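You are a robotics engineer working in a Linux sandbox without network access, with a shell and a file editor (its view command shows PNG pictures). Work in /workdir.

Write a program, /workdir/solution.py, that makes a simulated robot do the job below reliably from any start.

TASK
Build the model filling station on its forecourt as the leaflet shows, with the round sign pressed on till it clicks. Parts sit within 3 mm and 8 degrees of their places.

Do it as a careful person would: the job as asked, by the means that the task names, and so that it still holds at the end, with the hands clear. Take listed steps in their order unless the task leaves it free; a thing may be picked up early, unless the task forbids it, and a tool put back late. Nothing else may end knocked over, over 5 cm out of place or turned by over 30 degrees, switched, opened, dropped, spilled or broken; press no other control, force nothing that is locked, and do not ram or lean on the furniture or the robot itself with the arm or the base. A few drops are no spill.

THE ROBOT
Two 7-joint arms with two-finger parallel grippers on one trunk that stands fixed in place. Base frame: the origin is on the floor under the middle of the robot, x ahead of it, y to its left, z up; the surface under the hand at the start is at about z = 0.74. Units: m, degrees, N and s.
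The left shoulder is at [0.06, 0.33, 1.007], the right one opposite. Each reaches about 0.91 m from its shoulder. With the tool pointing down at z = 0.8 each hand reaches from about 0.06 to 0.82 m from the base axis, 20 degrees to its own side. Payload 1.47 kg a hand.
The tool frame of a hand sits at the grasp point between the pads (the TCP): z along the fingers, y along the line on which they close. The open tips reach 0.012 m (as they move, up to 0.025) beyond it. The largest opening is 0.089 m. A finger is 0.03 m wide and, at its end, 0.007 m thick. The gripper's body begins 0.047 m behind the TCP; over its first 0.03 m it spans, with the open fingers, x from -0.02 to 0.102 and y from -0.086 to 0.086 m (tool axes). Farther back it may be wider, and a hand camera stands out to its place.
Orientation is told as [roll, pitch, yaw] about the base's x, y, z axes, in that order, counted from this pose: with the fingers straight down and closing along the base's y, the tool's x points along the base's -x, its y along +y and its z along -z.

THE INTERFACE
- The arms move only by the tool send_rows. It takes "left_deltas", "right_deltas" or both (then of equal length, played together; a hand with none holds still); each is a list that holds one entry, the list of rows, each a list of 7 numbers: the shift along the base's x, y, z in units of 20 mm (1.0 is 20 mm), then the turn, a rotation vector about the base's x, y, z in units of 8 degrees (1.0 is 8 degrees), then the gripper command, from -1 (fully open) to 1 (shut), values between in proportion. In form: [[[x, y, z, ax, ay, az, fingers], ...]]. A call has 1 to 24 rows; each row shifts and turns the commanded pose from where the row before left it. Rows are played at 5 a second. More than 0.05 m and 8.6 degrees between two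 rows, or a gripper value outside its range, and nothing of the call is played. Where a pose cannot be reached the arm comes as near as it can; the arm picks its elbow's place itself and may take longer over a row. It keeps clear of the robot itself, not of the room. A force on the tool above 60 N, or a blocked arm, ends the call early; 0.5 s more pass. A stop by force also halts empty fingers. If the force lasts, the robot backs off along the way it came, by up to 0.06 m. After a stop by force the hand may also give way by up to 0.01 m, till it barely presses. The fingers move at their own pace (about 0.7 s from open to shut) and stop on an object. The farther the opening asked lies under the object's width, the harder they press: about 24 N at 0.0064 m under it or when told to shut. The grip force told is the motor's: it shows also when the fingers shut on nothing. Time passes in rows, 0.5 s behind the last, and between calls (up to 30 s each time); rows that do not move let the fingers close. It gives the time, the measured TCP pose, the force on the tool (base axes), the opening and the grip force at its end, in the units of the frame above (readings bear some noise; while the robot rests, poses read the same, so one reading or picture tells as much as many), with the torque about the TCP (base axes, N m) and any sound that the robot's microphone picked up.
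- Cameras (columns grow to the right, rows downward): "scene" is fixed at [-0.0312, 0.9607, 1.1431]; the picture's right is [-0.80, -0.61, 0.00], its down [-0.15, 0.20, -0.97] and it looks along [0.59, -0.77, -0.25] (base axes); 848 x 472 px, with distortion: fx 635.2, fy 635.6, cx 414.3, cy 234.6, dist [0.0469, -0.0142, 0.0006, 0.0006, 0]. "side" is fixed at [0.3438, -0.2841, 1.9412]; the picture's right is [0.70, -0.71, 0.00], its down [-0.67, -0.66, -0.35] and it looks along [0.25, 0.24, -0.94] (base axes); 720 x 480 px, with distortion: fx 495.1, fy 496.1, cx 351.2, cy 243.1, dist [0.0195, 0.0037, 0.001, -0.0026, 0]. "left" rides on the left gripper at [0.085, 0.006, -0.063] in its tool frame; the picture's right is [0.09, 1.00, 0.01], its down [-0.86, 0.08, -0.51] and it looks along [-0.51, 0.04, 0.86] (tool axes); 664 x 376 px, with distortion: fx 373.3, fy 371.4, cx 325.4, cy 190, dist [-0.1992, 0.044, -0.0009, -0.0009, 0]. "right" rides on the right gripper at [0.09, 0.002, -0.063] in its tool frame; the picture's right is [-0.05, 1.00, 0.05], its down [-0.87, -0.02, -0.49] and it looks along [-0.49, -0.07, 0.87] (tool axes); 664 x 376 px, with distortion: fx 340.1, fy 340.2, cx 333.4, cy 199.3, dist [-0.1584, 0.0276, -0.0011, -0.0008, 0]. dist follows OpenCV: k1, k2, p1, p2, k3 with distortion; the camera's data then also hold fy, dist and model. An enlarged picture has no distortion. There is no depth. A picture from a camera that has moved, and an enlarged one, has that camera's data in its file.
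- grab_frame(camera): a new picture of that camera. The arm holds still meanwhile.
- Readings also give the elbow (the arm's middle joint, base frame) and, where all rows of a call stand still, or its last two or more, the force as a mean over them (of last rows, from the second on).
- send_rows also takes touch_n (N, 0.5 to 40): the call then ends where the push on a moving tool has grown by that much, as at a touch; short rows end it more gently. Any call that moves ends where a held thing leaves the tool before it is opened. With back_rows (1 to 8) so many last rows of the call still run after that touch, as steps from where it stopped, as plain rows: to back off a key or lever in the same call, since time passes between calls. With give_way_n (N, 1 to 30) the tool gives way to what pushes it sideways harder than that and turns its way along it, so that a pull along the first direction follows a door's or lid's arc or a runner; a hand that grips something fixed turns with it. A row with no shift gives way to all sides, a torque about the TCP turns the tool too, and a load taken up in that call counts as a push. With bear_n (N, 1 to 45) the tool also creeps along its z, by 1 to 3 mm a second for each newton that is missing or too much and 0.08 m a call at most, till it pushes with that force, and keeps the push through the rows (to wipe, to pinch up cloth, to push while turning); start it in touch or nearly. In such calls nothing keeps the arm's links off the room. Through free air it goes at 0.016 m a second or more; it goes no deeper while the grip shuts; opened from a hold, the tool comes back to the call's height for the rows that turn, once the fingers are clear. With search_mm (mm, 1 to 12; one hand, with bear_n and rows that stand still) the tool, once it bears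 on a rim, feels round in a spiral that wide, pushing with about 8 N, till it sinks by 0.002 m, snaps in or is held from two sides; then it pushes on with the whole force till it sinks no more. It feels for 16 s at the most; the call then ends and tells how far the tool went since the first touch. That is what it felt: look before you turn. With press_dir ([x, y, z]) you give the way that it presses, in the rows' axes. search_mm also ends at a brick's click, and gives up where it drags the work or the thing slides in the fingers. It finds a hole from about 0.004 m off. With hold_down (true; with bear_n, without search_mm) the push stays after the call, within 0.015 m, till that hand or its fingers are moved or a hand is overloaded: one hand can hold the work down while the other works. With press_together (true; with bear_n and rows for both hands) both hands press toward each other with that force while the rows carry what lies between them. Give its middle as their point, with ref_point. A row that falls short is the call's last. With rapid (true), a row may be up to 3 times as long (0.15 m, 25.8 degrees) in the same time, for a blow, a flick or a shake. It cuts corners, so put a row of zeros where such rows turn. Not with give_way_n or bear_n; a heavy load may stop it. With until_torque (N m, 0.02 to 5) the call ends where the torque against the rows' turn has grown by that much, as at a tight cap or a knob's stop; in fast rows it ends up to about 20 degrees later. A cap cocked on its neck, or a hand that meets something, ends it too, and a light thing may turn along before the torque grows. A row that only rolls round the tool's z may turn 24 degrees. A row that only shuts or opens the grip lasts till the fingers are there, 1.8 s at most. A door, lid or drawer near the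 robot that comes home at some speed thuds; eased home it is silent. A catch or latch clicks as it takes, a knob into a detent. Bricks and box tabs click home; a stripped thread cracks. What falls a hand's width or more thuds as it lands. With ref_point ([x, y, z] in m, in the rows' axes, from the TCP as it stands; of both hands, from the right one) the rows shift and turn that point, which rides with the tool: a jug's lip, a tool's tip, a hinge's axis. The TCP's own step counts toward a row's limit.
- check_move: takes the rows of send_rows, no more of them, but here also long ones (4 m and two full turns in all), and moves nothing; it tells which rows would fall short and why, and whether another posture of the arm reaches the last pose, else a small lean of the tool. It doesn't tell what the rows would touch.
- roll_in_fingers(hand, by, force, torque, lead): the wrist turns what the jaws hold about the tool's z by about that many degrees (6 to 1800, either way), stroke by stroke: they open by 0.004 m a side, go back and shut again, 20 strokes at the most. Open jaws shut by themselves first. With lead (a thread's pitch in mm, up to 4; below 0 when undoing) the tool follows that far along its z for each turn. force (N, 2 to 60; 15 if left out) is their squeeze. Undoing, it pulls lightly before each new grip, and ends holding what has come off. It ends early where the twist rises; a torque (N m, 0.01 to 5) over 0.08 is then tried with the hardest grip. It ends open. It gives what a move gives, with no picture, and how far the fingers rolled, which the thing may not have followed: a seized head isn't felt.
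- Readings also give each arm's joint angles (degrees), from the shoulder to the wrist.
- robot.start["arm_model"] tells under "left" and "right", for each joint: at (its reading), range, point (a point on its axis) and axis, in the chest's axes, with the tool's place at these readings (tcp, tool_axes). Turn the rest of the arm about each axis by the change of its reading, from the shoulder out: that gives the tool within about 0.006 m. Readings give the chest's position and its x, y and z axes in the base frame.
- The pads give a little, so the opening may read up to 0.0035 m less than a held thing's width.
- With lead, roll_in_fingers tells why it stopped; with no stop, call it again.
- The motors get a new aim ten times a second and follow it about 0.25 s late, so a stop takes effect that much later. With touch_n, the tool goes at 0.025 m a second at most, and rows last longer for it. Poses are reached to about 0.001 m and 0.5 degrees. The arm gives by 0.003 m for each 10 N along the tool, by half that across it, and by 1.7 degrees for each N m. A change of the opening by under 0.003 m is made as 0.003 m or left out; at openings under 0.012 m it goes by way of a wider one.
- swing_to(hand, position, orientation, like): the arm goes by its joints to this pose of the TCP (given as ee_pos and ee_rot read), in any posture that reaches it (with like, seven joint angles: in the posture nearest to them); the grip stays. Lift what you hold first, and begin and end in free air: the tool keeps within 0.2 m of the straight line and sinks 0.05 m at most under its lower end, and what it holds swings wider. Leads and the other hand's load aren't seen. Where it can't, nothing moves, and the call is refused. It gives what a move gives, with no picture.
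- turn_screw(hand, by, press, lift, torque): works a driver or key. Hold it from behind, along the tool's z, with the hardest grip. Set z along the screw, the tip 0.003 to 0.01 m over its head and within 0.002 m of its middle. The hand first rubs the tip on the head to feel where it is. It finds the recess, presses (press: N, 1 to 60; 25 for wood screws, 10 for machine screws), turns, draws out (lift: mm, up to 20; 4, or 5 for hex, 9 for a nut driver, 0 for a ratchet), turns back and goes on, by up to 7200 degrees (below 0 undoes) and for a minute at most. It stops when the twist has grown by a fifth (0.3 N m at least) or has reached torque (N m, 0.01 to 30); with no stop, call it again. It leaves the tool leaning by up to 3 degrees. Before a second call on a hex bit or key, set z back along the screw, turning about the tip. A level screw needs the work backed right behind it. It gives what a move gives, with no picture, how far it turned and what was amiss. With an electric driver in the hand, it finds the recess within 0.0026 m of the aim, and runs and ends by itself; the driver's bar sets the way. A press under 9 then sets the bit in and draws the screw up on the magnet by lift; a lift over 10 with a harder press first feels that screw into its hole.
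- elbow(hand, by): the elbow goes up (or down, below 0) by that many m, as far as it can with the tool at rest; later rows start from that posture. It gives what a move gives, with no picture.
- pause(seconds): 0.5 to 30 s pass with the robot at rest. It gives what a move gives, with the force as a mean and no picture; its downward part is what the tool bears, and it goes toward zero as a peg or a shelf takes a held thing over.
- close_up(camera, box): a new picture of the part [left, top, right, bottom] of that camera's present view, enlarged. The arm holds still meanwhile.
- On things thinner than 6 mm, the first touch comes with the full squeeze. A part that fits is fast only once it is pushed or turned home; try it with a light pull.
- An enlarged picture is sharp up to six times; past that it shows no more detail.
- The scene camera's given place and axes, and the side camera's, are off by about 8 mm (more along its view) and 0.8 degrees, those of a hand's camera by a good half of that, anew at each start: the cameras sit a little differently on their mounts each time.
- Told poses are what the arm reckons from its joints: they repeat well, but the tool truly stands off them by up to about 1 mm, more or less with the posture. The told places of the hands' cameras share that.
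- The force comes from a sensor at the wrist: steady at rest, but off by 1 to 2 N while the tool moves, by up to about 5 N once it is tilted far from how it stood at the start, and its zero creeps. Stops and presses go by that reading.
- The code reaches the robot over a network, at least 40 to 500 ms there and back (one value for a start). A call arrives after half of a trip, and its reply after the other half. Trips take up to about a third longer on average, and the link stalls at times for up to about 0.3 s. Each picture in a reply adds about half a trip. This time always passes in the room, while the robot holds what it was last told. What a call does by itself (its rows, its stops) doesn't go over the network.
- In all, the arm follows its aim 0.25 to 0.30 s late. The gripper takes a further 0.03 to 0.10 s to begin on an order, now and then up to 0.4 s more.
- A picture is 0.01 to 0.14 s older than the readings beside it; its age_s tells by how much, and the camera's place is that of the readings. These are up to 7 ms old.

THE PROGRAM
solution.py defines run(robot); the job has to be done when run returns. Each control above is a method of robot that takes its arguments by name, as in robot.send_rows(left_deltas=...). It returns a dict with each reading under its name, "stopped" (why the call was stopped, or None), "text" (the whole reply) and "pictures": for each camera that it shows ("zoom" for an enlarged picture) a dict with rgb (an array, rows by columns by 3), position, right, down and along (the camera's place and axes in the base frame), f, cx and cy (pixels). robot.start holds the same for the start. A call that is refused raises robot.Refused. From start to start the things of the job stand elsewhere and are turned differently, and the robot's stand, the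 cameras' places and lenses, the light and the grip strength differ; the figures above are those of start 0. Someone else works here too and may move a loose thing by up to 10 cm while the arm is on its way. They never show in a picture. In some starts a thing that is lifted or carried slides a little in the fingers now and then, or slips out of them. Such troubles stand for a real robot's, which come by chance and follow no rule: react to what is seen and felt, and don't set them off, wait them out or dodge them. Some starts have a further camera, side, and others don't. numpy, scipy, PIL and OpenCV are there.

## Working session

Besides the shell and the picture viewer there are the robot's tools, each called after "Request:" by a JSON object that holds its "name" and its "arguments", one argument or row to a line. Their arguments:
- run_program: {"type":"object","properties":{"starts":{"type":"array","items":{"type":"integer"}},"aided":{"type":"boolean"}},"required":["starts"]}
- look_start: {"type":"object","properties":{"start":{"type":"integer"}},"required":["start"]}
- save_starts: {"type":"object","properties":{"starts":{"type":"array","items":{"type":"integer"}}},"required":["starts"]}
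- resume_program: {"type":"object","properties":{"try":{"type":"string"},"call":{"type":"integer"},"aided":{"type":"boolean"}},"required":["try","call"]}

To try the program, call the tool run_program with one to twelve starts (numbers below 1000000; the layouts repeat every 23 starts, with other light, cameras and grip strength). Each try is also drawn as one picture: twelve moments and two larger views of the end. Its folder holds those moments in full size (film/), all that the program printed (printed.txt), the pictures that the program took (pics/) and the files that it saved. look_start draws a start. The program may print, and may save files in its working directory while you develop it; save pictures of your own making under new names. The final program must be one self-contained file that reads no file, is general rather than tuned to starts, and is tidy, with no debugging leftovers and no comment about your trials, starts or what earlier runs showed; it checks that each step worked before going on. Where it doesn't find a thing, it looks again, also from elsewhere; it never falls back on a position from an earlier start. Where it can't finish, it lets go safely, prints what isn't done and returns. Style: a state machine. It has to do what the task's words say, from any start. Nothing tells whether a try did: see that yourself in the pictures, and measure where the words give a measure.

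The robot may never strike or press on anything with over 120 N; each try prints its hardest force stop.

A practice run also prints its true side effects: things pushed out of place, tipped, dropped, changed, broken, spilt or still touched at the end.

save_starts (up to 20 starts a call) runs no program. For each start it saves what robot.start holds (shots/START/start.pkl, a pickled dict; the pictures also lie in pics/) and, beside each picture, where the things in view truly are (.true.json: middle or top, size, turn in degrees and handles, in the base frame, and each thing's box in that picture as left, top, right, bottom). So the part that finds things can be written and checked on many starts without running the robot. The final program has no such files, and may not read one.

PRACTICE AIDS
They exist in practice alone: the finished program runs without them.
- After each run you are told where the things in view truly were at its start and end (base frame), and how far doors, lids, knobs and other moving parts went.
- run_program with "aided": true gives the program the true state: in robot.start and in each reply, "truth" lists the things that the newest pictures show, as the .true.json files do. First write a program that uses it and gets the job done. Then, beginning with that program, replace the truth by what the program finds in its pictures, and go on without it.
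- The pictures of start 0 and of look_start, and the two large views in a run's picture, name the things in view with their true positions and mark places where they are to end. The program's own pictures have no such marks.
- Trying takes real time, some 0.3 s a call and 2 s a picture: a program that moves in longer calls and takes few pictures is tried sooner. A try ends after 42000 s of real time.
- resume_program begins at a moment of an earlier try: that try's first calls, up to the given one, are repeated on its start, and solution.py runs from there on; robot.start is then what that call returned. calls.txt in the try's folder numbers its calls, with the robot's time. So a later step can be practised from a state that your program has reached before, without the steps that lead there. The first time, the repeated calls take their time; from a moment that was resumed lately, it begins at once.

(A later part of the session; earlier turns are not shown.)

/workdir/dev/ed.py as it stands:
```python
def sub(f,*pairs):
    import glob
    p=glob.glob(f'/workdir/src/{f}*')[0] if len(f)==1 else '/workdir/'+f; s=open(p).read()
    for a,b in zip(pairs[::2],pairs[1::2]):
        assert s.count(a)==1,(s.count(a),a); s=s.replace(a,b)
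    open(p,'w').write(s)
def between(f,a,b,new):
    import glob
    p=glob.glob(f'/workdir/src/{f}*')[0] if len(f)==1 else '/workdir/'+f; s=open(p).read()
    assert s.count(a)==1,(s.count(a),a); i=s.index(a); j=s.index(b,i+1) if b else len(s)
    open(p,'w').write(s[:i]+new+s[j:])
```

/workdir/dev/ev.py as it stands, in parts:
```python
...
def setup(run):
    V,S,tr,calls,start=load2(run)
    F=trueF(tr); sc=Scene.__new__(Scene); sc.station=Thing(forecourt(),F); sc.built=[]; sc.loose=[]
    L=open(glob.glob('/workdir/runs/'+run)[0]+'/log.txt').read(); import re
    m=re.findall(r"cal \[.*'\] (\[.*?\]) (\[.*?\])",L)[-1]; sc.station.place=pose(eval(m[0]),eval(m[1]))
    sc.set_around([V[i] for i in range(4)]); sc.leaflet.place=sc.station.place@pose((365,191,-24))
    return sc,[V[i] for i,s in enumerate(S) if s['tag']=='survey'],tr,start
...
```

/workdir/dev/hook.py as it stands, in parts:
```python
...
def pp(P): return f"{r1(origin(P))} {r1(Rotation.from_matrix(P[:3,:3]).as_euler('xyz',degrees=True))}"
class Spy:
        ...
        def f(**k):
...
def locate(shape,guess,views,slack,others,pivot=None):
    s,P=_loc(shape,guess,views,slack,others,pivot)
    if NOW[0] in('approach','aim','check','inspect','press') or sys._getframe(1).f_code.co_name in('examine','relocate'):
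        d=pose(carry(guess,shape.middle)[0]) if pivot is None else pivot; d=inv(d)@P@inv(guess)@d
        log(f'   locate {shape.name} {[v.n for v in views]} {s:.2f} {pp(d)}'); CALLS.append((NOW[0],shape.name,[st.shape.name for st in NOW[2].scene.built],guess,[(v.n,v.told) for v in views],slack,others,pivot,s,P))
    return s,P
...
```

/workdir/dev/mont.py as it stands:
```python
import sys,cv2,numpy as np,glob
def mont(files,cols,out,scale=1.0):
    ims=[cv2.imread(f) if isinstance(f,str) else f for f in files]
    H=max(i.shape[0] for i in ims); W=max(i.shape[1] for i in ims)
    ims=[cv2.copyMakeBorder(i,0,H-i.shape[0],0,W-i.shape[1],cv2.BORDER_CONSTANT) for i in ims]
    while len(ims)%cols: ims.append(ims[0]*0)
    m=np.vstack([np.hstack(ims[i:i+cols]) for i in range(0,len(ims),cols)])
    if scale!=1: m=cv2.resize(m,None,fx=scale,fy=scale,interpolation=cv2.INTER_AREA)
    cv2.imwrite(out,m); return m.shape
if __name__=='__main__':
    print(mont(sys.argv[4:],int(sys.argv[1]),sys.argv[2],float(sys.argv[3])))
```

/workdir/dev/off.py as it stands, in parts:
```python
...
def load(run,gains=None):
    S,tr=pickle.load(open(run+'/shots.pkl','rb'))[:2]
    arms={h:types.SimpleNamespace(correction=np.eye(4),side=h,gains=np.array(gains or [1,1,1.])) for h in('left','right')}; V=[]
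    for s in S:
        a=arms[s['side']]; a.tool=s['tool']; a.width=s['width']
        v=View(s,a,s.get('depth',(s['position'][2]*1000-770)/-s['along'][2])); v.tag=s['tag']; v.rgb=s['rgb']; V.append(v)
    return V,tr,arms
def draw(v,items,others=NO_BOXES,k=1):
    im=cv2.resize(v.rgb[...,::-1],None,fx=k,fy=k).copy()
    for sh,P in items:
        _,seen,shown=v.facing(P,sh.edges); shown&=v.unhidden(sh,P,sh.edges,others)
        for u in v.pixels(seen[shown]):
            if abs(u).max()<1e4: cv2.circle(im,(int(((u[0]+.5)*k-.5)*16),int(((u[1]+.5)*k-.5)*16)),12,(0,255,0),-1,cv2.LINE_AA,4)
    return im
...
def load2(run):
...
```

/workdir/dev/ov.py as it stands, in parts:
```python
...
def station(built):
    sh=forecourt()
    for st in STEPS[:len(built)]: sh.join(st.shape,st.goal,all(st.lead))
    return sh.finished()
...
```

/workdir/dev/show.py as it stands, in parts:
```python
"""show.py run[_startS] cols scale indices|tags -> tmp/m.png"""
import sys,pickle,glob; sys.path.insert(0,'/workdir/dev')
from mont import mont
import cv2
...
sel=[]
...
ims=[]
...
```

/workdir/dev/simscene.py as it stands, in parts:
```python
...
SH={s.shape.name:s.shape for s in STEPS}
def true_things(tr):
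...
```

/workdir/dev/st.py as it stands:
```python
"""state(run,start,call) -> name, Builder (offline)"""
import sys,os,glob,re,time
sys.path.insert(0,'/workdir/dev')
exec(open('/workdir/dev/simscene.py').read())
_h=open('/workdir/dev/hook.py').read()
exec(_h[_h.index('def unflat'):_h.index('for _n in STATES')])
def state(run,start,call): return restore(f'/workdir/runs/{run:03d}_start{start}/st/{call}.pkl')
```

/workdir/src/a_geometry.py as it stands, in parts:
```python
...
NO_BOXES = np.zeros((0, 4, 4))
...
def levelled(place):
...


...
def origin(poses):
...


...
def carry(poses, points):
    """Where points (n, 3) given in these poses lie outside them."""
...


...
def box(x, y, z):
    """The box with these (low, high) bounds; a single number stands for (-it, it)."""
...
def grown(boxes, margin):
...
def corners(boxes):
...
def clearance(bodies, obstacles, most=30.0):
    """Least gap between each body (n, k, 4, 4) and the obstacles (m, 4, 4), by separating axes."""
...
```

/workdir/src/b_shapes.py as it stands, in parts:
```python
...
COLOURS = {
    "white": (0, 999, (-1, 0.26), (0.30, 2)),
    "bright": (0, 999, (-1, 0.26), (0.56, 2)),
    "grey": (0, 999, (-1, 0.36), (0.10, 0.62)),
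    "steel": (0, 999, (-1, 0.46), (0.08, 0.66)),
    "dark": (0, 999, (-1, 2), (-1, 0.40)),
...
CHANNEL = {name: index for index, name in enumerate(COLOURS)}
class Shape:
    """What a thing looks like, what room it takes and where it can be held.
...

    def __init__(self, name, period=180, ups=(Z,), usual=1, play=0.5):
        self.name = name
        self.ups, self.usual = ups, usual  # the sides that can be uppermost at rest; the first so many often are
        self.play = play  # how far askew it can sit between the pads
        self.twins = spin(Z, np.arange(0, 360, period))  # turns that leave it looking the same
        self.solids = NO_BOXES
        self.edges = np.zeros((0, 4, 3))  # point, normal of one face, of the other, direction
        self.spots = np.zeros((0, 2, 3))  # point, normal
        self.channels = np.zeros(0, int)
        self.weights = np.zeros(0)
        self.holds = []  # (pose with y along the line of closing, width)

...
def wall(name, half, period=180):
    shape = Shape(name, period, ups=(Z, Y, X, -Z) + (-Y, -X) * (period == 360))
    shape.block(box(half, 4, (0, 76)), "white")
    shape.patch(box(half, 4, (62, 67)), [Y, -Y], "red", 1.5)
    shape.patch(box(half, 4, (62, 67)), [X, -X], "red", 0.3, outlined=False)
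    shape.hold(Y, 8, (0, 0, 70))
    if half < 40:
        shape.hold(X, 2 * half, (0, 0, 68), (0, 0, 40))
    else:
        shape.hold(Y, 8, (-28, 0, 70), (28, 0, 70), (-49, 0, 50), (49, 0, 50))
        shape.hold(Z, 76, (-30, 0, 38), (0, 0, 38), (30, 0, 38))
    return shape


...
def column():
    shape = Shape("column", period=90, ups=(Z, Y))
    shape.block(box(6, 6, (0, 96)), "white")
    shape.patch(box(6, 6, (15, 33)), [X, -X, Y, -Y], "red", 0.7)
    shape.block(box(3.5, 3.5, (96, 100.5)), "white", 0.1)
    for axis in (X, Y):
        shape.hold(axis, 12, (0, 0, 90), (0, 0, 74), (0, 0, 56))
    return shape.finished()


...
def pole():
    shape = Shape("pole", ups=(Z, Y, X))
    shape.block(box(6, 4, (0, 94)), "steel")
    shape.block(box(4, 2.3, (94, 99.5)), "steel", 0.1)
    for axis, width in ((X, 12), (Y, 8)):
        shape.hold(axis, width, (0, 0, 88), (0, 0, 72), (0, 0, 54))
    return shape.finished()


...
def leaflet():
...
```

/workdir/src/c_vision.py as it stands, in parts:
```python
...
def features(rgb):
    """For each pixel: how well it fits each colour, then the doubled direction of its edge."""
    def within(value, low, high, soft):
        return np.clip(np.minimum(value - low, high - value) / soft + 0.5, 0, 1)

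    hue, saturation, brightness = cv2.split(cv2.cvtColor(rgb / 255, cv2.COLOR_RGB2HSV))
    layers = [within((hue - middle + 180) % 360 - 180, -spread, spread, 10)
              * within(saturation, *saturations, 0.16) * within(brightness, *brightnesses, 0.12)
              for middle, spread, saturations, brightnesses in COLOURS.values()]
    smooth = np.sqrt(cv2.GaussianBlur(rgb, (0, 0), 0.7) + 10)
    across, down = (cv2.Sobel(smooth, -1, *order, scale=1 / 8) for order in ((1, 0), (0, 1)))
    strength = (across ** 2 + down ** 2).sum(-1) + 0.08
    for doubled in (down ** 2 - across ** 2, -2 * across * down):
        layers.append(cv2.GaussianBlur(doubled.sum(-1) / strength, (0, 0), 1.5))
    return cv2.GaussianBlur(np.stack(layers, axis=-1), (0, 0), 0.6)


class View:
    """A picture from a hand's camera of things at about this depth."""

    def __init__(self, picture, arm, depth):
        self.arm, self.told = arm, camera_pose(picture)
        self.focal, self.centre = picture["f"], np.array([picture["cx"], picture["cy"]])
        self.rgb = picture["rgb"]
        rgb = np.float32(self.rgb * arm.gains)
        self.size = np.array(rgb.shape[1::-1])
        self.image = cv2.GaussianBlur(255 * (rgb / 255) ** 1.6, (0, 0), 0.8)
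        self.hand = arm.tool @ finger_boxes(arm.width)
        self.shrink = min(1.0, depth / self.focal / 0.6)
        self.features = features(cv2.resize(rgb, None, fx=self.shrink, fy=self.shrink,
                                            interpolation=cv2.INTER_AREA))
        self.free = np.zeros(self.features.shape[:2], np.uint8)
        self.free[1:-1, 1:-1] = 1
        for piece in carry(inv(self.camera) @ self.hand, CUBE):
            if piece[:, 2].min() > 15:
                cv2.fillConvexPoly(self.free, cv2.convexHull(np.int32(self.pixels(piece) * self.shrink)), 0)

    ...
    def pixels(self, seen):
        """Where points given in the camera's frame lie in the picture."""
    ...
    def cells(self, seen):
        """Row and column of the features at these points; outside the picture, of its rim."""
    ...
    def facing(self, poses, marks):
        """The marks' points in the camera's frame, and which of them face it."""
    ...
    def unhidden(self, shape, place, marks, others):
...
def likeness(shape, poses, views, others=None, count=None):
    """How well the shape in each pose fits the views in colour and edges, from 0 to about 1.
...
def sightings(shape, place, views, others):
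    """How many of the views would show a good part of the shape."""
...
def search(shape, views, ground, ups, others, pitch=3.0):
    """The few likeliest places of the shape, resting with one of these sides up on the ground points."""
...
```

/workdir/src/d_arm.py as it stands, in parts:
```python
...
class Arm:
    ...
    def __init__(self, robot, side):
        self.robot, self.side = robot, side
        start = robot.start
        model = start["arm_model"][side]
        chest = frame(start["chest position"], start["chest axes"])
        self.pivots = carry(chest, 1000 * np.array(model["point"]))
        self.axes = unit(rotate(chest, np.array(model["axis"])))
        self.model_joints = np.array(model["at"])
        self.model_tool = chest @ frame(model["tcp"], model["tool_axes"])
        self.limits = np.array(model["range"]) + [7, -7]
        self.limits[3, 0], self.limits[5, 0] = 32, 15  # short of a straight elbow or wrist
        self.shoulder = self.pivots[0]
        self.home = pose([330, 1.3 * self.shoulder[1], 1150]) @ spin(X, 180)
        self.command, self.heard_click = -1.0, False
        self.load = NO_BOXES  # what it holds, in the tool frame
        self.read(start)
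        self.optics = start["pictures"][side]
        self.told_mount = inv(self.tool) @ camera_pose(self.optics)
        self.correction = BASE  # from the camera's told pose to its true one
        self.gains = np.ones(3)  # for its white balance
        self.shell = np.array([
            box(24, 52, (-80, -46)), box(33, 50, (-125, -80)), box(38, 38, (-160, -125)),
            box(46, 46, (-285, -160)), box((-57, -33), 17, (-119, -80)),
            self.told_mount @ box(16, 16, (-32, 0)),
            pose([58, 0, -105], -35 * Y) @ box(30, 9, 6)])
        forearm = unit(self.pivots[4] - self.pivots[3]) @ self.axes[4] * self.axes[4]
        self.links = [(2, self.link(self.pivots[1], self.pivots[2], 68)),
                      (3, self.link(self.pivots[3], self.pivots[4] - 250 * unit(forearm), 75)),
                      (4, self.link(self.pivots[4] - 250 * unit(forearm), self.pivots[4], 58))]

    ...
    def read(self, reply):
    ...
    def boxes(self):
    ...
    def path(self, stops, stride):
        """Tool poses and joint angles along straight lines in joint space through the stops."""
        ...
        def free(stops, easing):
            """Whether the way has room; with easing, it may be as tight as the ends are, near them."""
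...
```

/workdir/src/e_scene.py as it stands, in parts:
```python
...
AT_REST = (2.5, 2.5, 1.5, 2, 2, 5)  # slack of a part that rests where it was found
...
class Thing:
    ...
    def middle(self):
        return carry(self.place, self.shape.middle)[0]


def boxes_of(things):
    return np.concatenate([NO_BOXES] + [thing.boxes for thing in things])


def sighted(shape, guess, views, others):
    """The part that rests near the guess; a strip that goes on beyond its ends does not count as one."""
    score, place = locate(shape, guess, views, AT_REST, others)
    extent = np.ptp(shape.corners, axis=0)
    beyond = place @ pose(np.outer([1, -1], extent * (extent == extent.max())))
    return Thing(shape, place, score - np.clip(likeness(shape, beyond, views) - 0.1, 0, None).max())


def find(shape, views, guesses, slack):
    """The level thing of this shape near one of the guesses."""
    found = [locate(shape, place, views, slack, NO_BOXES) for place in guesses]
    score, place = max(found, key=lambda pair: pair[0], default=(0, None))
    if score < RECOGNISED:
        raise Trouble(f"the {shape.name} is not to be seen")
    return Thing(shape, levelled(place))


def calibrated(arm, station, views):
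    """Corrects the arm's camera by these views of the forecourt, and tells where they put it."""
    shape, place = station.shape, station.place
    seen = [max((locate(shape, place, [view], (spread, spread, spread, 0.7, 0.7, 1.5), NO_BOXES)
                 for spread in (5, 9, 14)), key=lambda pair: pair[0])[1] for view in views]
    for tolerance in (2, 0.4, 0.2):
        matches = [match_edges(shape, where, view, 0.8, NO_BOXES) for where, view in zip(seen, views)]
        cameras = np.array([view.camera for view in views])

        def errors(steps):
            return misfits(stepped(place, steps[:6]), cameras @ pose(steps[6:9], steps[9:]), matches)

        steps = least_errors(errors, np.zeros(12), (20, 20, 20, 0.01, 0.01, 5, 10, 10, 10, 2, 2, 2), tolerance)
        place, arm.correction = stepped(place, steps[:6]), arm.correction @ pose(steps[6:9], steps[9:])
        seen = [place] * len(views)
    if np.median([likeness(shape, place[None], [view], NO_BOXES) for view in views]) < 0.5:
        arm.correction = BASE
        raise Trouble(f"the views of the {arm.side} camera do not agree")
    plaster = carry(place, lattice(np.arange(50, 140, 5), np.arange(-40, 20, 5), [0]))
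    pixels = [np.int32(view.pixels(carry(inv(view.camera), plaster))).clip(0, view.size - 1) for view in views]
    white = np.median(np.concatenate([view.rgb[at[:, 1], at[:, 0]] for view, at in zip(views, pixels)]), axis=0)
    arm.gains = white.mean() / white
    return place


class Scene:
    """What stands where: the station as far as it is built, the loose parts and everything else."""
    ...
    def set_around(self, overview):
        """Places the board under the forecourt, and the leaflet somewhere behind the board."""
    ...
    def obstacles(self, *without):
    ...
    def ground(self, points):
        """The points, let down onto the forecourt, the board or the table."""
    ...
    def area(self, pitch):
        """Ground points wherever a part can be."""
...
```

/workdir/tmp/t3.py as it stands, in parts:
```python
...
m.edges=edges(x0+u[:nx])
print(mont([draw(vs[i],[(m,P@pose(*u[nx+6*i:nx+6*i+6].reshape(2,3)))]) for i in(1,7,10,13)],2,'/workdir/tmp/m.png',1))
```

```bash
cd /workdir && sed -n '122,137p' runs/032_start30/log.txt | cut -c1-300; ls runs/032_start30/st | sort -n | tr '\n' ' '; grep -n -A8 "choose call 480" runs/032_start30/log.txt | head -5;  sed -n '765,776p' runs/032_start30/log.txt | cut -c1-200
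```

```text
== bring call 91 real 415
   #92 t188.8 send_rows r 4  F [-0.3, 0.8, -0.5] w 9.4  
   #93 t191.3 swing_to r 0  dj 0 dp 0.3 w 9.4  
   #94 t193.6 send_rows r 4 {'touch_n': 6} F [-0.8, 0.0, -0.6] w 9.4  
== aim call 94 real 423
   picture 28 right
   #96 t196.6 swing_to l 0  dj 1 dp 1.3 w 88.9  
   #97 t198.5 swing_to l 0  dj 2 dp 0.7 w 88.9  
   REFUSED swing_to [112.4, -12.4, 0.0, 129.0, -52.4, 104.3, -165.0] it found no way there; nothing moved
   #98 t201.9 send_rows l 15  F [-0.4, 0.6, -0.5] w 88.9  ["left hand out of reach, approached as far as the arm can: row 13 (row 13: the arm would meet the robot's body; short by 0.008 m and 3.0 degrees)"]
   REFUSED send_rows 0 row 1 steps farther than a row can; nothing moved
!! Refused('row 1 steps farther than a row can; nothing moved')
== recover call 98 real 436
   #99 t203.3 send_rows r 3  off [0.8, 10.4, 33.7] [-4.1, -0.3, -0.1] F [0.7, 0.2, -0.8] w 9.4  
== aim call 99 real 438
   picture 29 right
43.pkl 76.pkl 82.pkl 91.pkl 94.pkl 98.pkl 99.pkl 102.pkl 108.pkl 126.pkl 135.pkl 143.pkl 147.pkl 166.pkl 175.pkl 183.pkl 187.pkl 203.pkl 212.pkl 221.pkl 224.pkl 240.pkl 250.pkl 258.pkl 261.pkl 272.pkl 280.pkl 292.pkl 294.pkl 310.pkl 318.pkl 327.pkl 330.pkl 345.pkl 356.pkl 367.pkl 370.pkl 389.pkl 399.pkl 411.pkl 414.pkl 433.pkl 443.pkl 453.pkl 455.pkl 466.pkl 474.pkl 480.pkl 489.pkl 490.pkl 532.pkl 541.pkl 547.pkl 556.pkl 562.pkl 571.pkl 575.pkl 581.pkl 583.pkl 625.pkl 631.pkl 763:== choose call 480 real 1327
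764-   #481 t893.4 swing_to l 0  dj 5 dp 1.3 w 21.8  
765-   #482 t895.2 swing_to l 0  dj 1 dp 1.1 w 21.8  
766-   #483 t897.1 swing_to r 0  dj 6 dp 1.1 w 21.8  
767-   picture 111 right
   #482 t895.2 swing_to l 0  dj 1 dp 1.1 w 21.8  
   #483 t897.1 swing_to r 0  dj 6 dp 1.1 w 21.8  
   picture 111 right
   #485 t899.4 swing_to r 0  dj 5 dp 0.7 w 21.8  
   picture 112 right
   #487 t901.4 swing_to r 0  dj 7 dp 0.6 w 21.8  
   #488 t902.9 swing_to r 0  dj 1 dp 0.3 w 21.8  
   picture 113 right
   review 6s missing [] 
     pole 0.46 [545.0, -235.6, 758.2] [-94.7, -85.5, -4.6]
!! Trouble('there is no way to bring the pole to its place')
== recover call 489 real 1348
```

```bash
cd /workdir && grep -n "^     pole\|review\|cal \[" runs/032_start30/log.txt | cut -c1-220 | grep -v "missing \[\] *$"; cat > tmp/a.py <<'EOF'
exec(open('/workdir/dev/st.py').read())
V,S,tr,calls,start=load2('032_start30')
n,B=state(32,30,76)
T=[t for t in true_things(tr) if t.shape.name=='pole'][0]; ph=[t for t in B.scene.loose if t.shape.name=='pole']
print(pp(T.place),[ (pp(t.place),t.score) for t in ph])
idx=[i for i,s in enumerate(S) if s['tag']=='survey' and i<30]
vs=[V[i] for i in idx]; oth=B.scene.obstacles(*ph)
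s=sighted(T.shape,T.place,vs,oth); print(s.score,pp(s.place),sightings(T.shape,T.place,vs,oth),likeness(T.shape,s.place[None],vs))
ims=[]
for v in vs+[V[111]]:
    if sightings(T.shape,T.place,[v],NO_BOXES) or v.n==111:
        im=draw(v,[(T.shape,s.place)]+[(t.shape,t.place) for t in ph]); cv2.putText(im,str(v.n),(5,22),0,.8,(0,255,255),2); ims.append(im)
mont(ims,2,'/workdir/tmp/m.png',1)
EOF
python3 tmp/a.py
```

```text
47:   cal ['[6.5, -3.4, 0.7] [0.3, 0.6, -0.1]', '[-0.6, -3.0, -3.1] [0.4, 0.1, -0.3]'] [664.5, -104.2, 770.2] [0.0, 0.0, 81.5] leaflet [364.9, 190.7, -24.0] [0.0, 0.0, -0.3]
95:     pole 0.40 [567.4, 233.6, 754.9] [0.1, -0.0, 81.6]
199:     pole 0.47 [438.3, -366.8, 753.6] [-1.0, 2.9, 92.0] 
753:     pole 0.29 [542.3, -243.1, 754.1] [2.1, -4.5, 86.1]
774:     pole 0.46 [545.0, -235.6, 758.2] [-94.7, -85.5, -4.6]
825:     pole 0.50 [544.9, -235.8, 755.9] [-87.4, -81.8, -11.2]
838:     pole 0.29 [477.3, -103.4, 754.3] [-2.9, 0.7, 119.5]
859:     pole 0.27 [434.0, -304.9, 745.9] [-6.5, -0.6, 57.6]
880:     pole 0.37 [537.3, -218.4, 774.6] [88.8, 0.5, 163.2]
896:     pole 0.58 [475.3, -279.6, 755.3] [88.5, 2.6, -9.2]
948:     pole 0.48 [476.7, -279.9, 754.0] [89.8, 4.8, -8.3]
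957:     pole 0.43 [480.2, -279.7, 757.1] [90.4, 5.6, -8.5]
[568.  234.  754.2] [  0.   0. -98.] [('[567.4 233.6 754.9] [ 0.1 -0.  81.6]', np.float64(0.39891594772620387))]
0.3927922196578041 [567.5 233.6 754.9] [ -0.1  -0.  -98.7] 3 [0.36887062]
```

View /workdir/tmp/m.png

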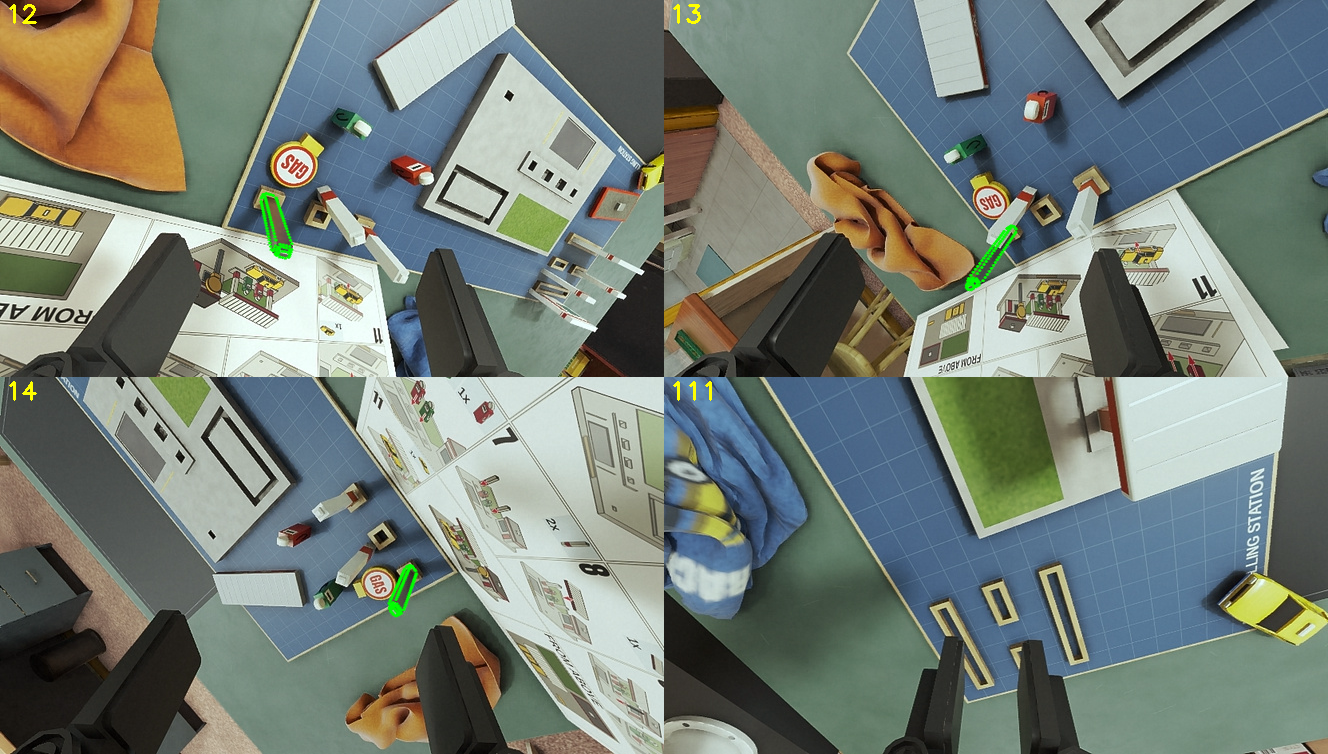

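```bash
cd /workdir && cat dev/ev.py; ls runs | grep -E "^02[3-9]|^03" | tr '\n' ' '; cat > tmp/a.py <<'EOF'
exec(open('/workdir/dev/st.py').read())
ims=[]
for run in ['023_start1','023_start10','023_start18','023_start19','023_start2','023_start21','023_start3','023_start7','024_start0','024_start13','024_start5','032_start24','032_start26','032_start27','032_start28','032_start30']:
    V,S,tr,calls,start=load2(run); idx=[i for i,s in enumerate(S) if s['tag']=='survey' and i<30]
    if not idx: continue
    T=[t for t in true_things(S[idx[-1]]['truth']) if t.shape.name=='pole']
    if not T: continue
    T=T[0]; oth=boxes_of([t for t in true_things(S[idx[-1]]['truth']) if t.shape.name!='pole'])
    vs=[V[i] for i in idx]; vs=[v for v in vs if sightings(T.shape,T.place,[v],oth)]
    s=sighted(T.shape,T.place,vs,oth); px=[]
    for v in vs:
        _,seen,sh=v.facing(s.place,T.shape.spots); sh&=v.unhidden(T.shape,s.place,T.shape.spots,oth)&(T.shape.spots[:,0,2]>16)&(v.free[v.cells(seen)]>0)
        u=np.int32(v.pixels(seen[sh])+.5); px.append(np.float32(v.rgb[u[:,1],u[:,0]]*v.arm.gains/255))
    h=cv2.cvtColor(np.concatenate(px)[None],cv2.COLOR_RGB2HSV)[0]
    print(run,len(vs),f'{s.score:.2f}',*[np.percentile(h[:,k],[10,50,90]).round(2) for k in range(3)])
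    for v in sorted(vs,key=lambda v:norm(origin(v.camera)-s.middle))[:3]:
        c=v.pixels(carry(inv(v.camera),s.middle))[0]; ims.append(cv2.getRectSubPix(v.rgb[...,::-1].copy(),(120,120),tuple(map(float,c))))
mont(ims,12,'/workdir/tmp/m.png',1)
EOF
python3 tmp/a.py
```

```text
"""ev.py runs... : offline survey evaluation"""
exec(open('/workdir/dev/simscene.py').read())
def setup(run):
    V,S,tr,calls,start=load2(run)
    F=trueF(tr); sc=Scene.__new__(Scene); sc.station=Thing(forecourt(),F); sc.built=[]; sc.loose=[]
    L=open(glob.glob('/workdir/runs/'+run)[0]+'/log.txt').read(); import re
    m=re.findall(r"cal \[.*'\] (\[.*?\]) (\[.*?\])",L)[-1]; sc.station.place=pose(eval(m[0]),eval(m[1]))
    sc.set_around([V[i] for i in range(4)]); sc.leaflet.place=sc.station.place@pose((365,191,-24))
    return sc,[V[i] for i,s in enumerate(S) if s['tag']=='survey'],tr,start
if __name__=='__main__':
  for run in sys.argv[1:]:
    sc,vs,tr,start=setup(run); t=time.time(); sc.review(vs); [sc.recheck(a,vs) for a in KINDS]; t1=time.time(); sc.map_clutter(vs,[])
    out=[]
    for th in sc.loose:
        if th.shape.name in('taxi','shop front','long wall'):
            o=sc.obstacles(th); alt=[(th.shape,180)]*(th.shape.name!='long wall')+{'taxi':[],'shop front':[(SH['long wall'],0)],'long wall':[(SH['shop front'],0),(SH['shop front'],180)]}[th.shape.name]
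            out.append(th.shape.name[0].upper()+' '.join(f"{max(sighted(s,th.place@pose((x,0,0),a*Z),vs,o).score for x in((0,-6,-11) if s.name=='taxi' else(0,)))-th.score:.2f}" for s,a in alt))
    for th in sc.loose:
        e=err(th.shape,th.place,tr); s=th.score
        out.append(f"{th.shape.name[:7]} {s:.2f}"+('' if e.startswith('ok') else ' '+e))
    print(run,f'{t1-t:.0f}s','|'.join(out),'MISSING' if sc.missing() else '',[s.name for s in sc.missing()] or '',len(sc.clutter))
023_start1 023_start10 023_start18 023_start19 023_start2 023_start21 023_start3 023_start7 024_start0 024_start10 024_start13 024_start5 025_start0 025_start10 025_start13 026_start0 026_start10 026_start13 027_start13 028_start13 029_start0 029_start10 029_start13 030_start0 031_start10 032_start24 032_start25 032_start26 032_start27 032_start28 032_start30 023_start1 6 0.54 [ 13.63 214.09 297.58] [0.04 0.11 0.39] [0.26 0.34 0.5 ]
023_start10 5 0.47 [ 26.94  54.03 282.92] [0.04 0.13 0.32] [0.23 0.3  0.39]
023_start18 4 0.48 [ 17.09  39.6  277.1 ] [0.02 0.13 0.26] [0.21 0.33 0.47]
023_start19 4 0.43 [ 26.92 216.63 300.99] [0.03 0.12 0.24] [0.23 0.27 0.37]
023_start2 5 0.47 [ 15.93 107.63 280.31] [0.04 0.12 0.32] [0.24 0.28 0.35]
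023_start21 3 0.40 [ 16.08  31.01 191.73] [0.04 0.08 0.21] [0.19 0.22 0.31]
023_start3 4 0.55 [ 52.39 224.59 330.92] [0.03 0.09 0.2 ] [0.18 0.22 0.39]
024_start0 5 0.56 [ 30.38 225.42 315.44] [0.04 0.1  0.17] [0.23 0.28 0.51]
024_start13 5 0.43 [ 26.27 234.2  315.91] [0.04 0.12 0.23] [0.32 0.36 0.6 ]
024_start5 4 0.43 [ 25.66 177.53 255.62] [0.04 0.09 0.25] [0.25 0.31 0.51]
032_start24 5 0.41 [213.58 231.57 314.45] [0.05 0.11 0.47] [0.26 0.31 0.43]
032_start26 4 0.41 [ 13.84  26.78 278.53] [0.02 0.13 0.28] [0.32 0.42 0.72]
032_start27 4 0.50 [ 19.44  32.84 298.13] [0.08 0.23 0.38] [0.24 0.33 0.52]
032_start28 4 0.43 [  9.98 118.75 247.49] [0.02 0.09 0.23] [0.12 0.16 0.36]
032_start30 3 0.40 [ 13.86  27.79 317.44] [0.05 0.15 0.4 ] [0.24 0.32 0.49]
```

View /workdir/tmp/m.png

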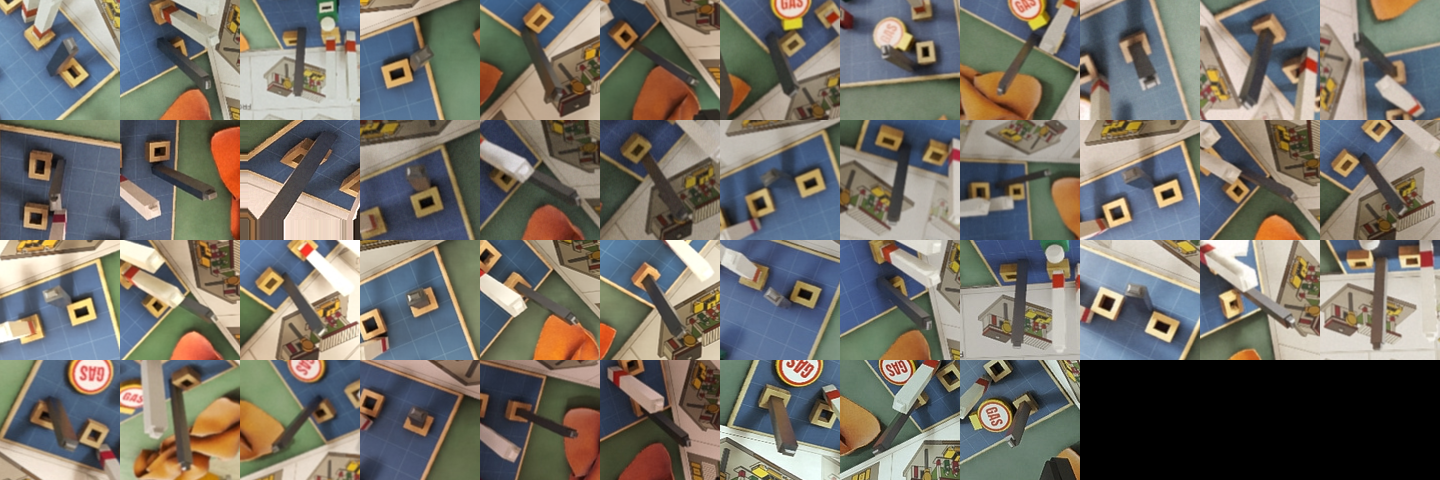

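```bash
cd /workdir && cp -r src tmp/src_032 && python3 - <<'EOF'
import sys; sys.path.insert(0,'dev')
from ed import *
sub('c','''              for middle, spread, saturations, brightnesses in COLOURS.values()]
''','''              for middle, spread, saturations, brightnesses in COLOURS.values()]
    for hues, least in (((80, 190), 0.16), ((190, 240), 0.32)):  # steel is less green than the table, less blue than the board
        layers[CHANNEL["steel"]] *= 1 - within(hue, *hues, 10) * within(saturation, least, 2, 0.1)
''')
sub('b','''usual=1, play=0.5):''','''usual=1, play=0.5, racked=False):''',
'''        self.twins = spin''','''        self.racked = racked  # whether it comes standing in a wooden holder
        self.twins = spin''',
'''+ (-Y, -X) * (period == 360))''','''+ (-Y, -X) * (period == 360), racked=True)''',
'''period=90, ups=(Z, Y))''','''period=90, ups=(Z, Y), racked=True)''',
'''Shape("pole", ups=(Z, Y, X))''','''Shape("pole", ups=(Z, Y, X), racked=True)''')
sub('e','''        return carry(self.place, self.shape.middle)[0]

''','''        return carry(self.place, self.shape.middle)[0]

    @property
    def holder(self):
        """The box of the wooden holder round its foot, if it stands in one."""
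        half_x, half_y = self.shape.corners.max(0)[:2]
        return (self.place @ box(half_x + 7, half_y + 7, (0, 12)))[None][:self.shape.racked and int(self.place[2, 2] > 0.9)]

''','''    score, place = locate(shape, guess, views, AT_REST, others)
''','''    score, place = locate(shape, guess, views, AT_REST, np.concatenate([others, Thing(shape, guess).holder]))
''')
EOF
cat > tmp/ph.py <<'EOF'
import sys; A=sys.argv[1:]; sys.argv=sys.argv[:1]; __name__='x'
exec(open('/workdir/dev/ev.py').read())
for run in A[1:]:
    sc,vs,tr,start=setup(run); S=load2(run)[1]; vs=[v for v in vs if v.n<30]; al=true_things(S[vs[-1].n]['truth']); sh=SH[A[0]]
    T=[t for t in al if t.shape is sh][0]; sc.loose=al; oth=sc.obstacles(T); t0=time.time()
    s=sighted(sh,T.place,vs,oth); out=[]; ground=sc.area(3); oth=np.concatenate([oth,grown(T.boxes,6)])
    for sel in (vs,vs[0:3],vs[3:6],vs[6:9],vs[9:12]):
      for ups in (sh.ups[:1],sh.ups[1:]):
        r=[sighted(sh,p,sel,oth) for lv in np.unique(ground[:,2]) for p in search(sh,sel,ground[ground[:,2]==lv],ups,oth)[:3]]
        b=max(r,key=lambda t:t.score,default=None); out.append(f"{b.score:.2f}"+(f"{carry(inv(sc.table),b.middle)[0].round()}" if b.score>.3 else '') if b else '-')
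    print(run,f'true {s.score:.2f}',*out,f'{time.time()-t0:.0f}s',flush=True)
EOF
(python3 tmp/ph.py pole 032_start30 032_start27 023_start1 023_start21 > tmp/o1 &  python3 tmp/ph.py pole 032_start24 032_start28 023_start19 024_start13 > tmp/o2; wait; cat tmp/o1 tmp/o2)
```

```text
032_start30 true 0.47 0.22 0.49[-335. -327.    5.] 0.20 0.49[88. 49. 28.] 0.21 0.35[100.   5.  32.] 0.25 0.55[-336. -320.    3.] 0.17 0.48[-334. -316.    7.] 45s
032_start27 true 0.49 0.26 0.38[88.  6. 24.] 0.16 0.20 0.37[ 167. -172.   50.] 0.45[88.  3. 31.] 0.18 0.44[-327. -295.    8.] 0.28 0.34[73. 49. 30.] 30s
023_start1 true 0.43 0.16 0.43[-331. -328.    6.] 0.18 0.48[-149.  -62.   14.] 0.20 0.42[-334. -284.    1.] 0.14 0.42[87.  6. 26.] 0.15 0.51[  65. -168.    4.] 29s
023_start21 true 0.44 0.29 0.77[79. 50. 20.] 0.09 0.37[-171. -173.    2.] 0.30[-153. -158.   50.] 0.50[-327. -280.    9.] 0.23 0.59[85. 51. 26.] 0.24 0.51[ 121. -164.    6.] 36s
032_start24 true 0.33 0.30 0.43[  56. -165.    6.] 0.16 0.32[-226. -162.   13.] 0.20 0.28 0.20 0.42[86.  8. 25.] 0.28 0.30 28sTraceback (most recent call last):
  File "/workdir/tmp/ph.py", line 4, in <module>
    sc,vs,tr,start=setup(run); S=load2(run)[1]; vs=[v for v in vs if v.n<30]; al=true_things(S[vs[-1].n]['truth']); sh=SH[A[0]]
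                   ~~~~~^^^^^
  File "<string>", line 8, in setup
  File "<string>", line 1116, in set_around
  File "<string>", line 1070, in find
x.Trouble: the leaflet is not to be seen
```

```bash
cd /workdir && ls runs/032_start25/film runs/032_start25/pics | head -30; python3 dev/show.py 32:25 4 0.5 0 1 2 3; python3 - <<'EOF'
import cv2,glob,numpy as np
a=cv2.imread('/workdir/tmp/m.png'); f=sorted(glob.glob('/workdir/runs/032_start25/film/*'))
b=[cv2.imread(x) for x in f[-2:]]; b=np.hstack([cv2.resize(x,(664,400)) for x in b]); cv2.imwrite('/workdir/tmp/m.png',np.vstack([a,b]))
EOF
```

```text
runs/032_start25/film:
00_0s.png
01_14s.png
02_26s.png
03_32s.png
04_44s.png
05_56s.png
06_66s.png
07_80s.png
08_91s.png
09_98s.png
10_111s.png
11_122s.png

runs/032_start25/pics:
000_left.json
000_left.png
000_right.json
000_right.png
000_scene.json
000_scene.png
000_side.json
000_side.png
013_zoom.json
013_zoom.png
016_zoom.json
016_zoom.png
022_zoom.json
022_zoom.png
026_zoom.json
(188, 1328, 3)
```

View /workdir/tmp/m.png

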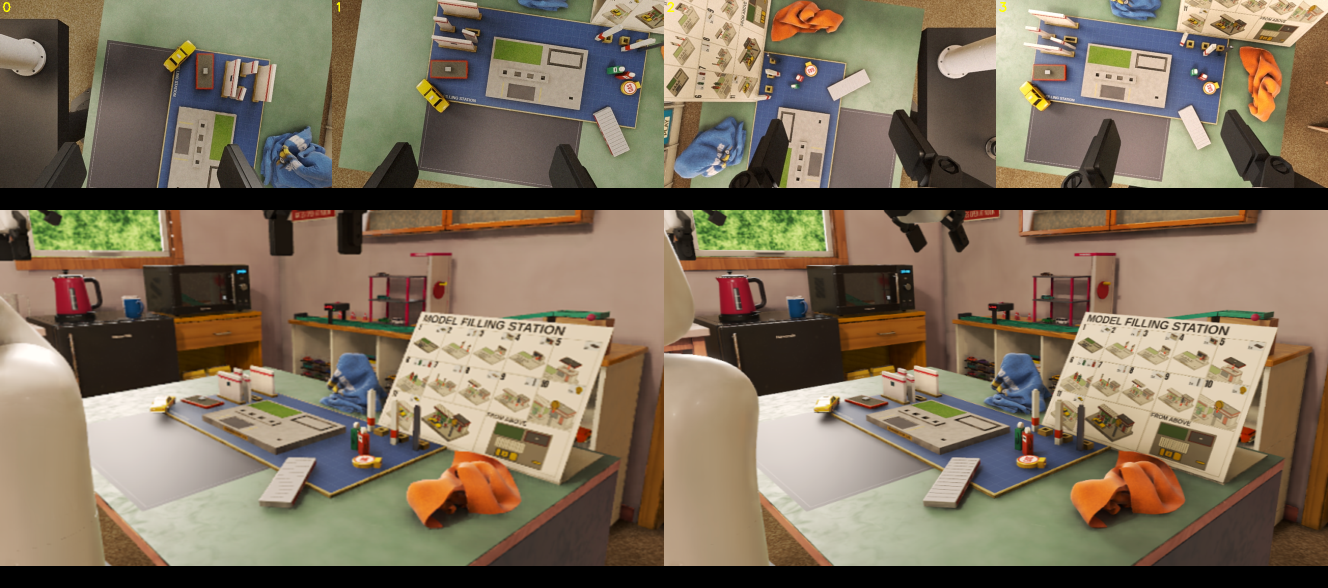

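```bash
cd /workdir && python3 - <<'EOF'
import sys; sys.path.insert(0,'dev')
from ed import *
sub('c','''class View:
''','''def balancing(whites):
    """The gains that make these pixels colourless."""
    white = np.median(whites, axis=0)
    return white.mean() / white


class View:
''','''        rgb = np.float32(self.rgb * arm.gains)
''','''        palest = self.rgb[self.rgb.min(-1) >= np.percentile(self.rgb.min(-1), 90)]
        rgb = np.float32(self.rgb * (balancing(palest) if arm.gains is None else arm.gains))
''')
sub('d','''self.gains = np.ones(3)  # for its white balance''','''self.gains = None  # for its white balance, once that is known''')
sub('e','''    white = np.median(np.concatenate([view.rgb[at[:, 1], at[:, 0]] for view, at in zip(views, pixels)]), axis=0)
    arm.gains = white.mean() / white
''','''    arm.gains = balancing(np.concatenate([view.rgb[at[:, 1], at[:, 0]] for view, at in zip(views, pixels)]))
''','''    return Thing(shape, levelled(place))
''','''    return Thing(shape, levelled(place), score)
''')
EOF
cat > tmp/lf.py <<'EOF'
import sys; A=sys.argv[1:]
exec(open('/workdir/dev/simscene.py').read())
for run in A:
    V,S,tr,calls,start=load2(run)
    for s in S[:12]: s['gains']=None
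    out=[]
    for n in (4,12):
        try:
            if n==4: sc=Scene([V[i] for i in range(4)])
            else: sc.set_around([V[i] for i in range(n)])
            out.append(f"{sc.station.score:.2f} {sc.leaflet.score:.2f} {origin(inv(sc.station.place)@sc.leaflet.place).round()[:2]}")
        except Trouble as e: out.append(str(e))
    print(run,*out,flush=True)
EOF
(python3 tmp/lf.py 032_start25 032_start28 032_start30 032_start27 023_start1 023_start21 023_start2 023_start3 > tmp/o1 &  python3 tmp/lf.py 032_start24 032_start26 023_start19 024_start13 023_start18 023_start7 024_start0 024_start5 > tmp/o2; wait; cat tmp/o1 tmp/o2)
```

```text
032_start25 0.67 0.59 [361. 196.] 0.67 0.61 [361. 195.]
032_start28 0.70 0.42 [372. 194.] 0.70 0.44 [376. 191.]
032_start30 0.56 0.45 [367. 195.] 0.56 0.44 [356. 192.]
032_start27 0.75 0.82 [365. 189.] 0.75 0.75 [364. 189.]
023_start1 0.81 0.61 [367. 189.] 0.81 0.60 [375. 192.]
023_start21 0.73 0.30 [368. 190.] 0.73 0.28 [374. 190.]
023_start2 0.70 0.50 [357. 205.] 0.70 0.53 [355. 201.]
023_start3 0.75 0.44 [365. 197.] 0.75 0.47 [368. 196.]
032_start24 0.75 0.54 [365. 195.] 0.75 0.44 [365. 194.]
032_start26 0.58 0.50 [361. 193.] 0.58 0.49 [364. 197.]
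023_start19 0.72 0.69 [362. 186.] 0.72 0.66 [363. 186.]
024_start13 0.77 0.56 [361. 189.] 0.77 0.48 [358. 200.]
023_start18 0.83 0.81 [363. 193.] 0.83 0.74 [364. 192.]Traceback (most recent call last):
  File "/workdir/tmp/lf.py", line 10, in <module>
    else: sc.set_around([V[i] for i in range(n)])
                         ~^^^
  File "<string>", line 41, in __missing__
IndexError: list index out of range
```

```bash
cd /workdir && grep -h "REFUSED swing" runs/0{1,2,3}*/log.txt | cut -c1-110 | sort | uniq | head -20; grep -h -o "the arm would[^;]*;" runs/0{2,3}*/log.txt | sort | uniq -c; cat > tmp/a.py <<'EOF'
exec(open('/workdir/dev/st.py').read())
n,B=state(32,30,98)
L,R=B.arms; print(pp(L.tool),L.joints,pp(R.tool),R.joints,clearance(L.boxes[None],R.boxes,200)); print(L.limits.T); print(L.pivots.round())
J=[]
for d in glob.glob('/workdir/runs/03*/shots.pkl')+glob.glob('/workdir/runs/02[3-9]*/shots.pkl'):
    J+=[s['joints'] for s in pickle.load(open(d,'rb'))[0] if 'joints' in s]
J=np.array(J); k=(np.abs(J[:,6])>140)&(J[:,5]>92); print(len(J),J[k][:,5:].round().tolist(), np.percentile(J[:,0],[0,1,50,95,99,100]))
EOF
python3 tmp/a.py
```

```text
   REFUSED swing_to [112.4, -12.4, 0.0, 129.0, -52.4, 104.3, -165.0] it found no way there; nothing moved
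      1 the arm would meet the robot's body;
[ 181.8   20.8 1073. ] [119.3 -12.9 101.4] [  84.2  -14.7   18.2  128.9  -46.9  100.3 -159. ] [609.6 -79.8 854.1] [-175.8   -9.7   -9.3] [ 24.8  25.7   0.2 105.   -3.2  38.9  36.3] [128]
[[-168. -109. -168.   32. -168.   15. -168.]
 [ 168.  111.  168.  174.  168.  171.  168.]]
[[  60.  330. 1007.]
 [  60.  330. 1007.]
 [  28.  364. 1296.]
 [  74.  339. 1304.]
 [ 379.  165. 1292.]
 [ 379.  165. 1292.]
 [ 444.  127. 1195.]]
1913 [[99.0, 160.0], [104.0, -145.0], [92.0, 154.0], [112.0, 164.0], [94.0, -152.0]] [-54.7   -33.3    13.9    44.3    59.956  87.3  ]grep: runs/01*/log.txt: No such file or directory
```

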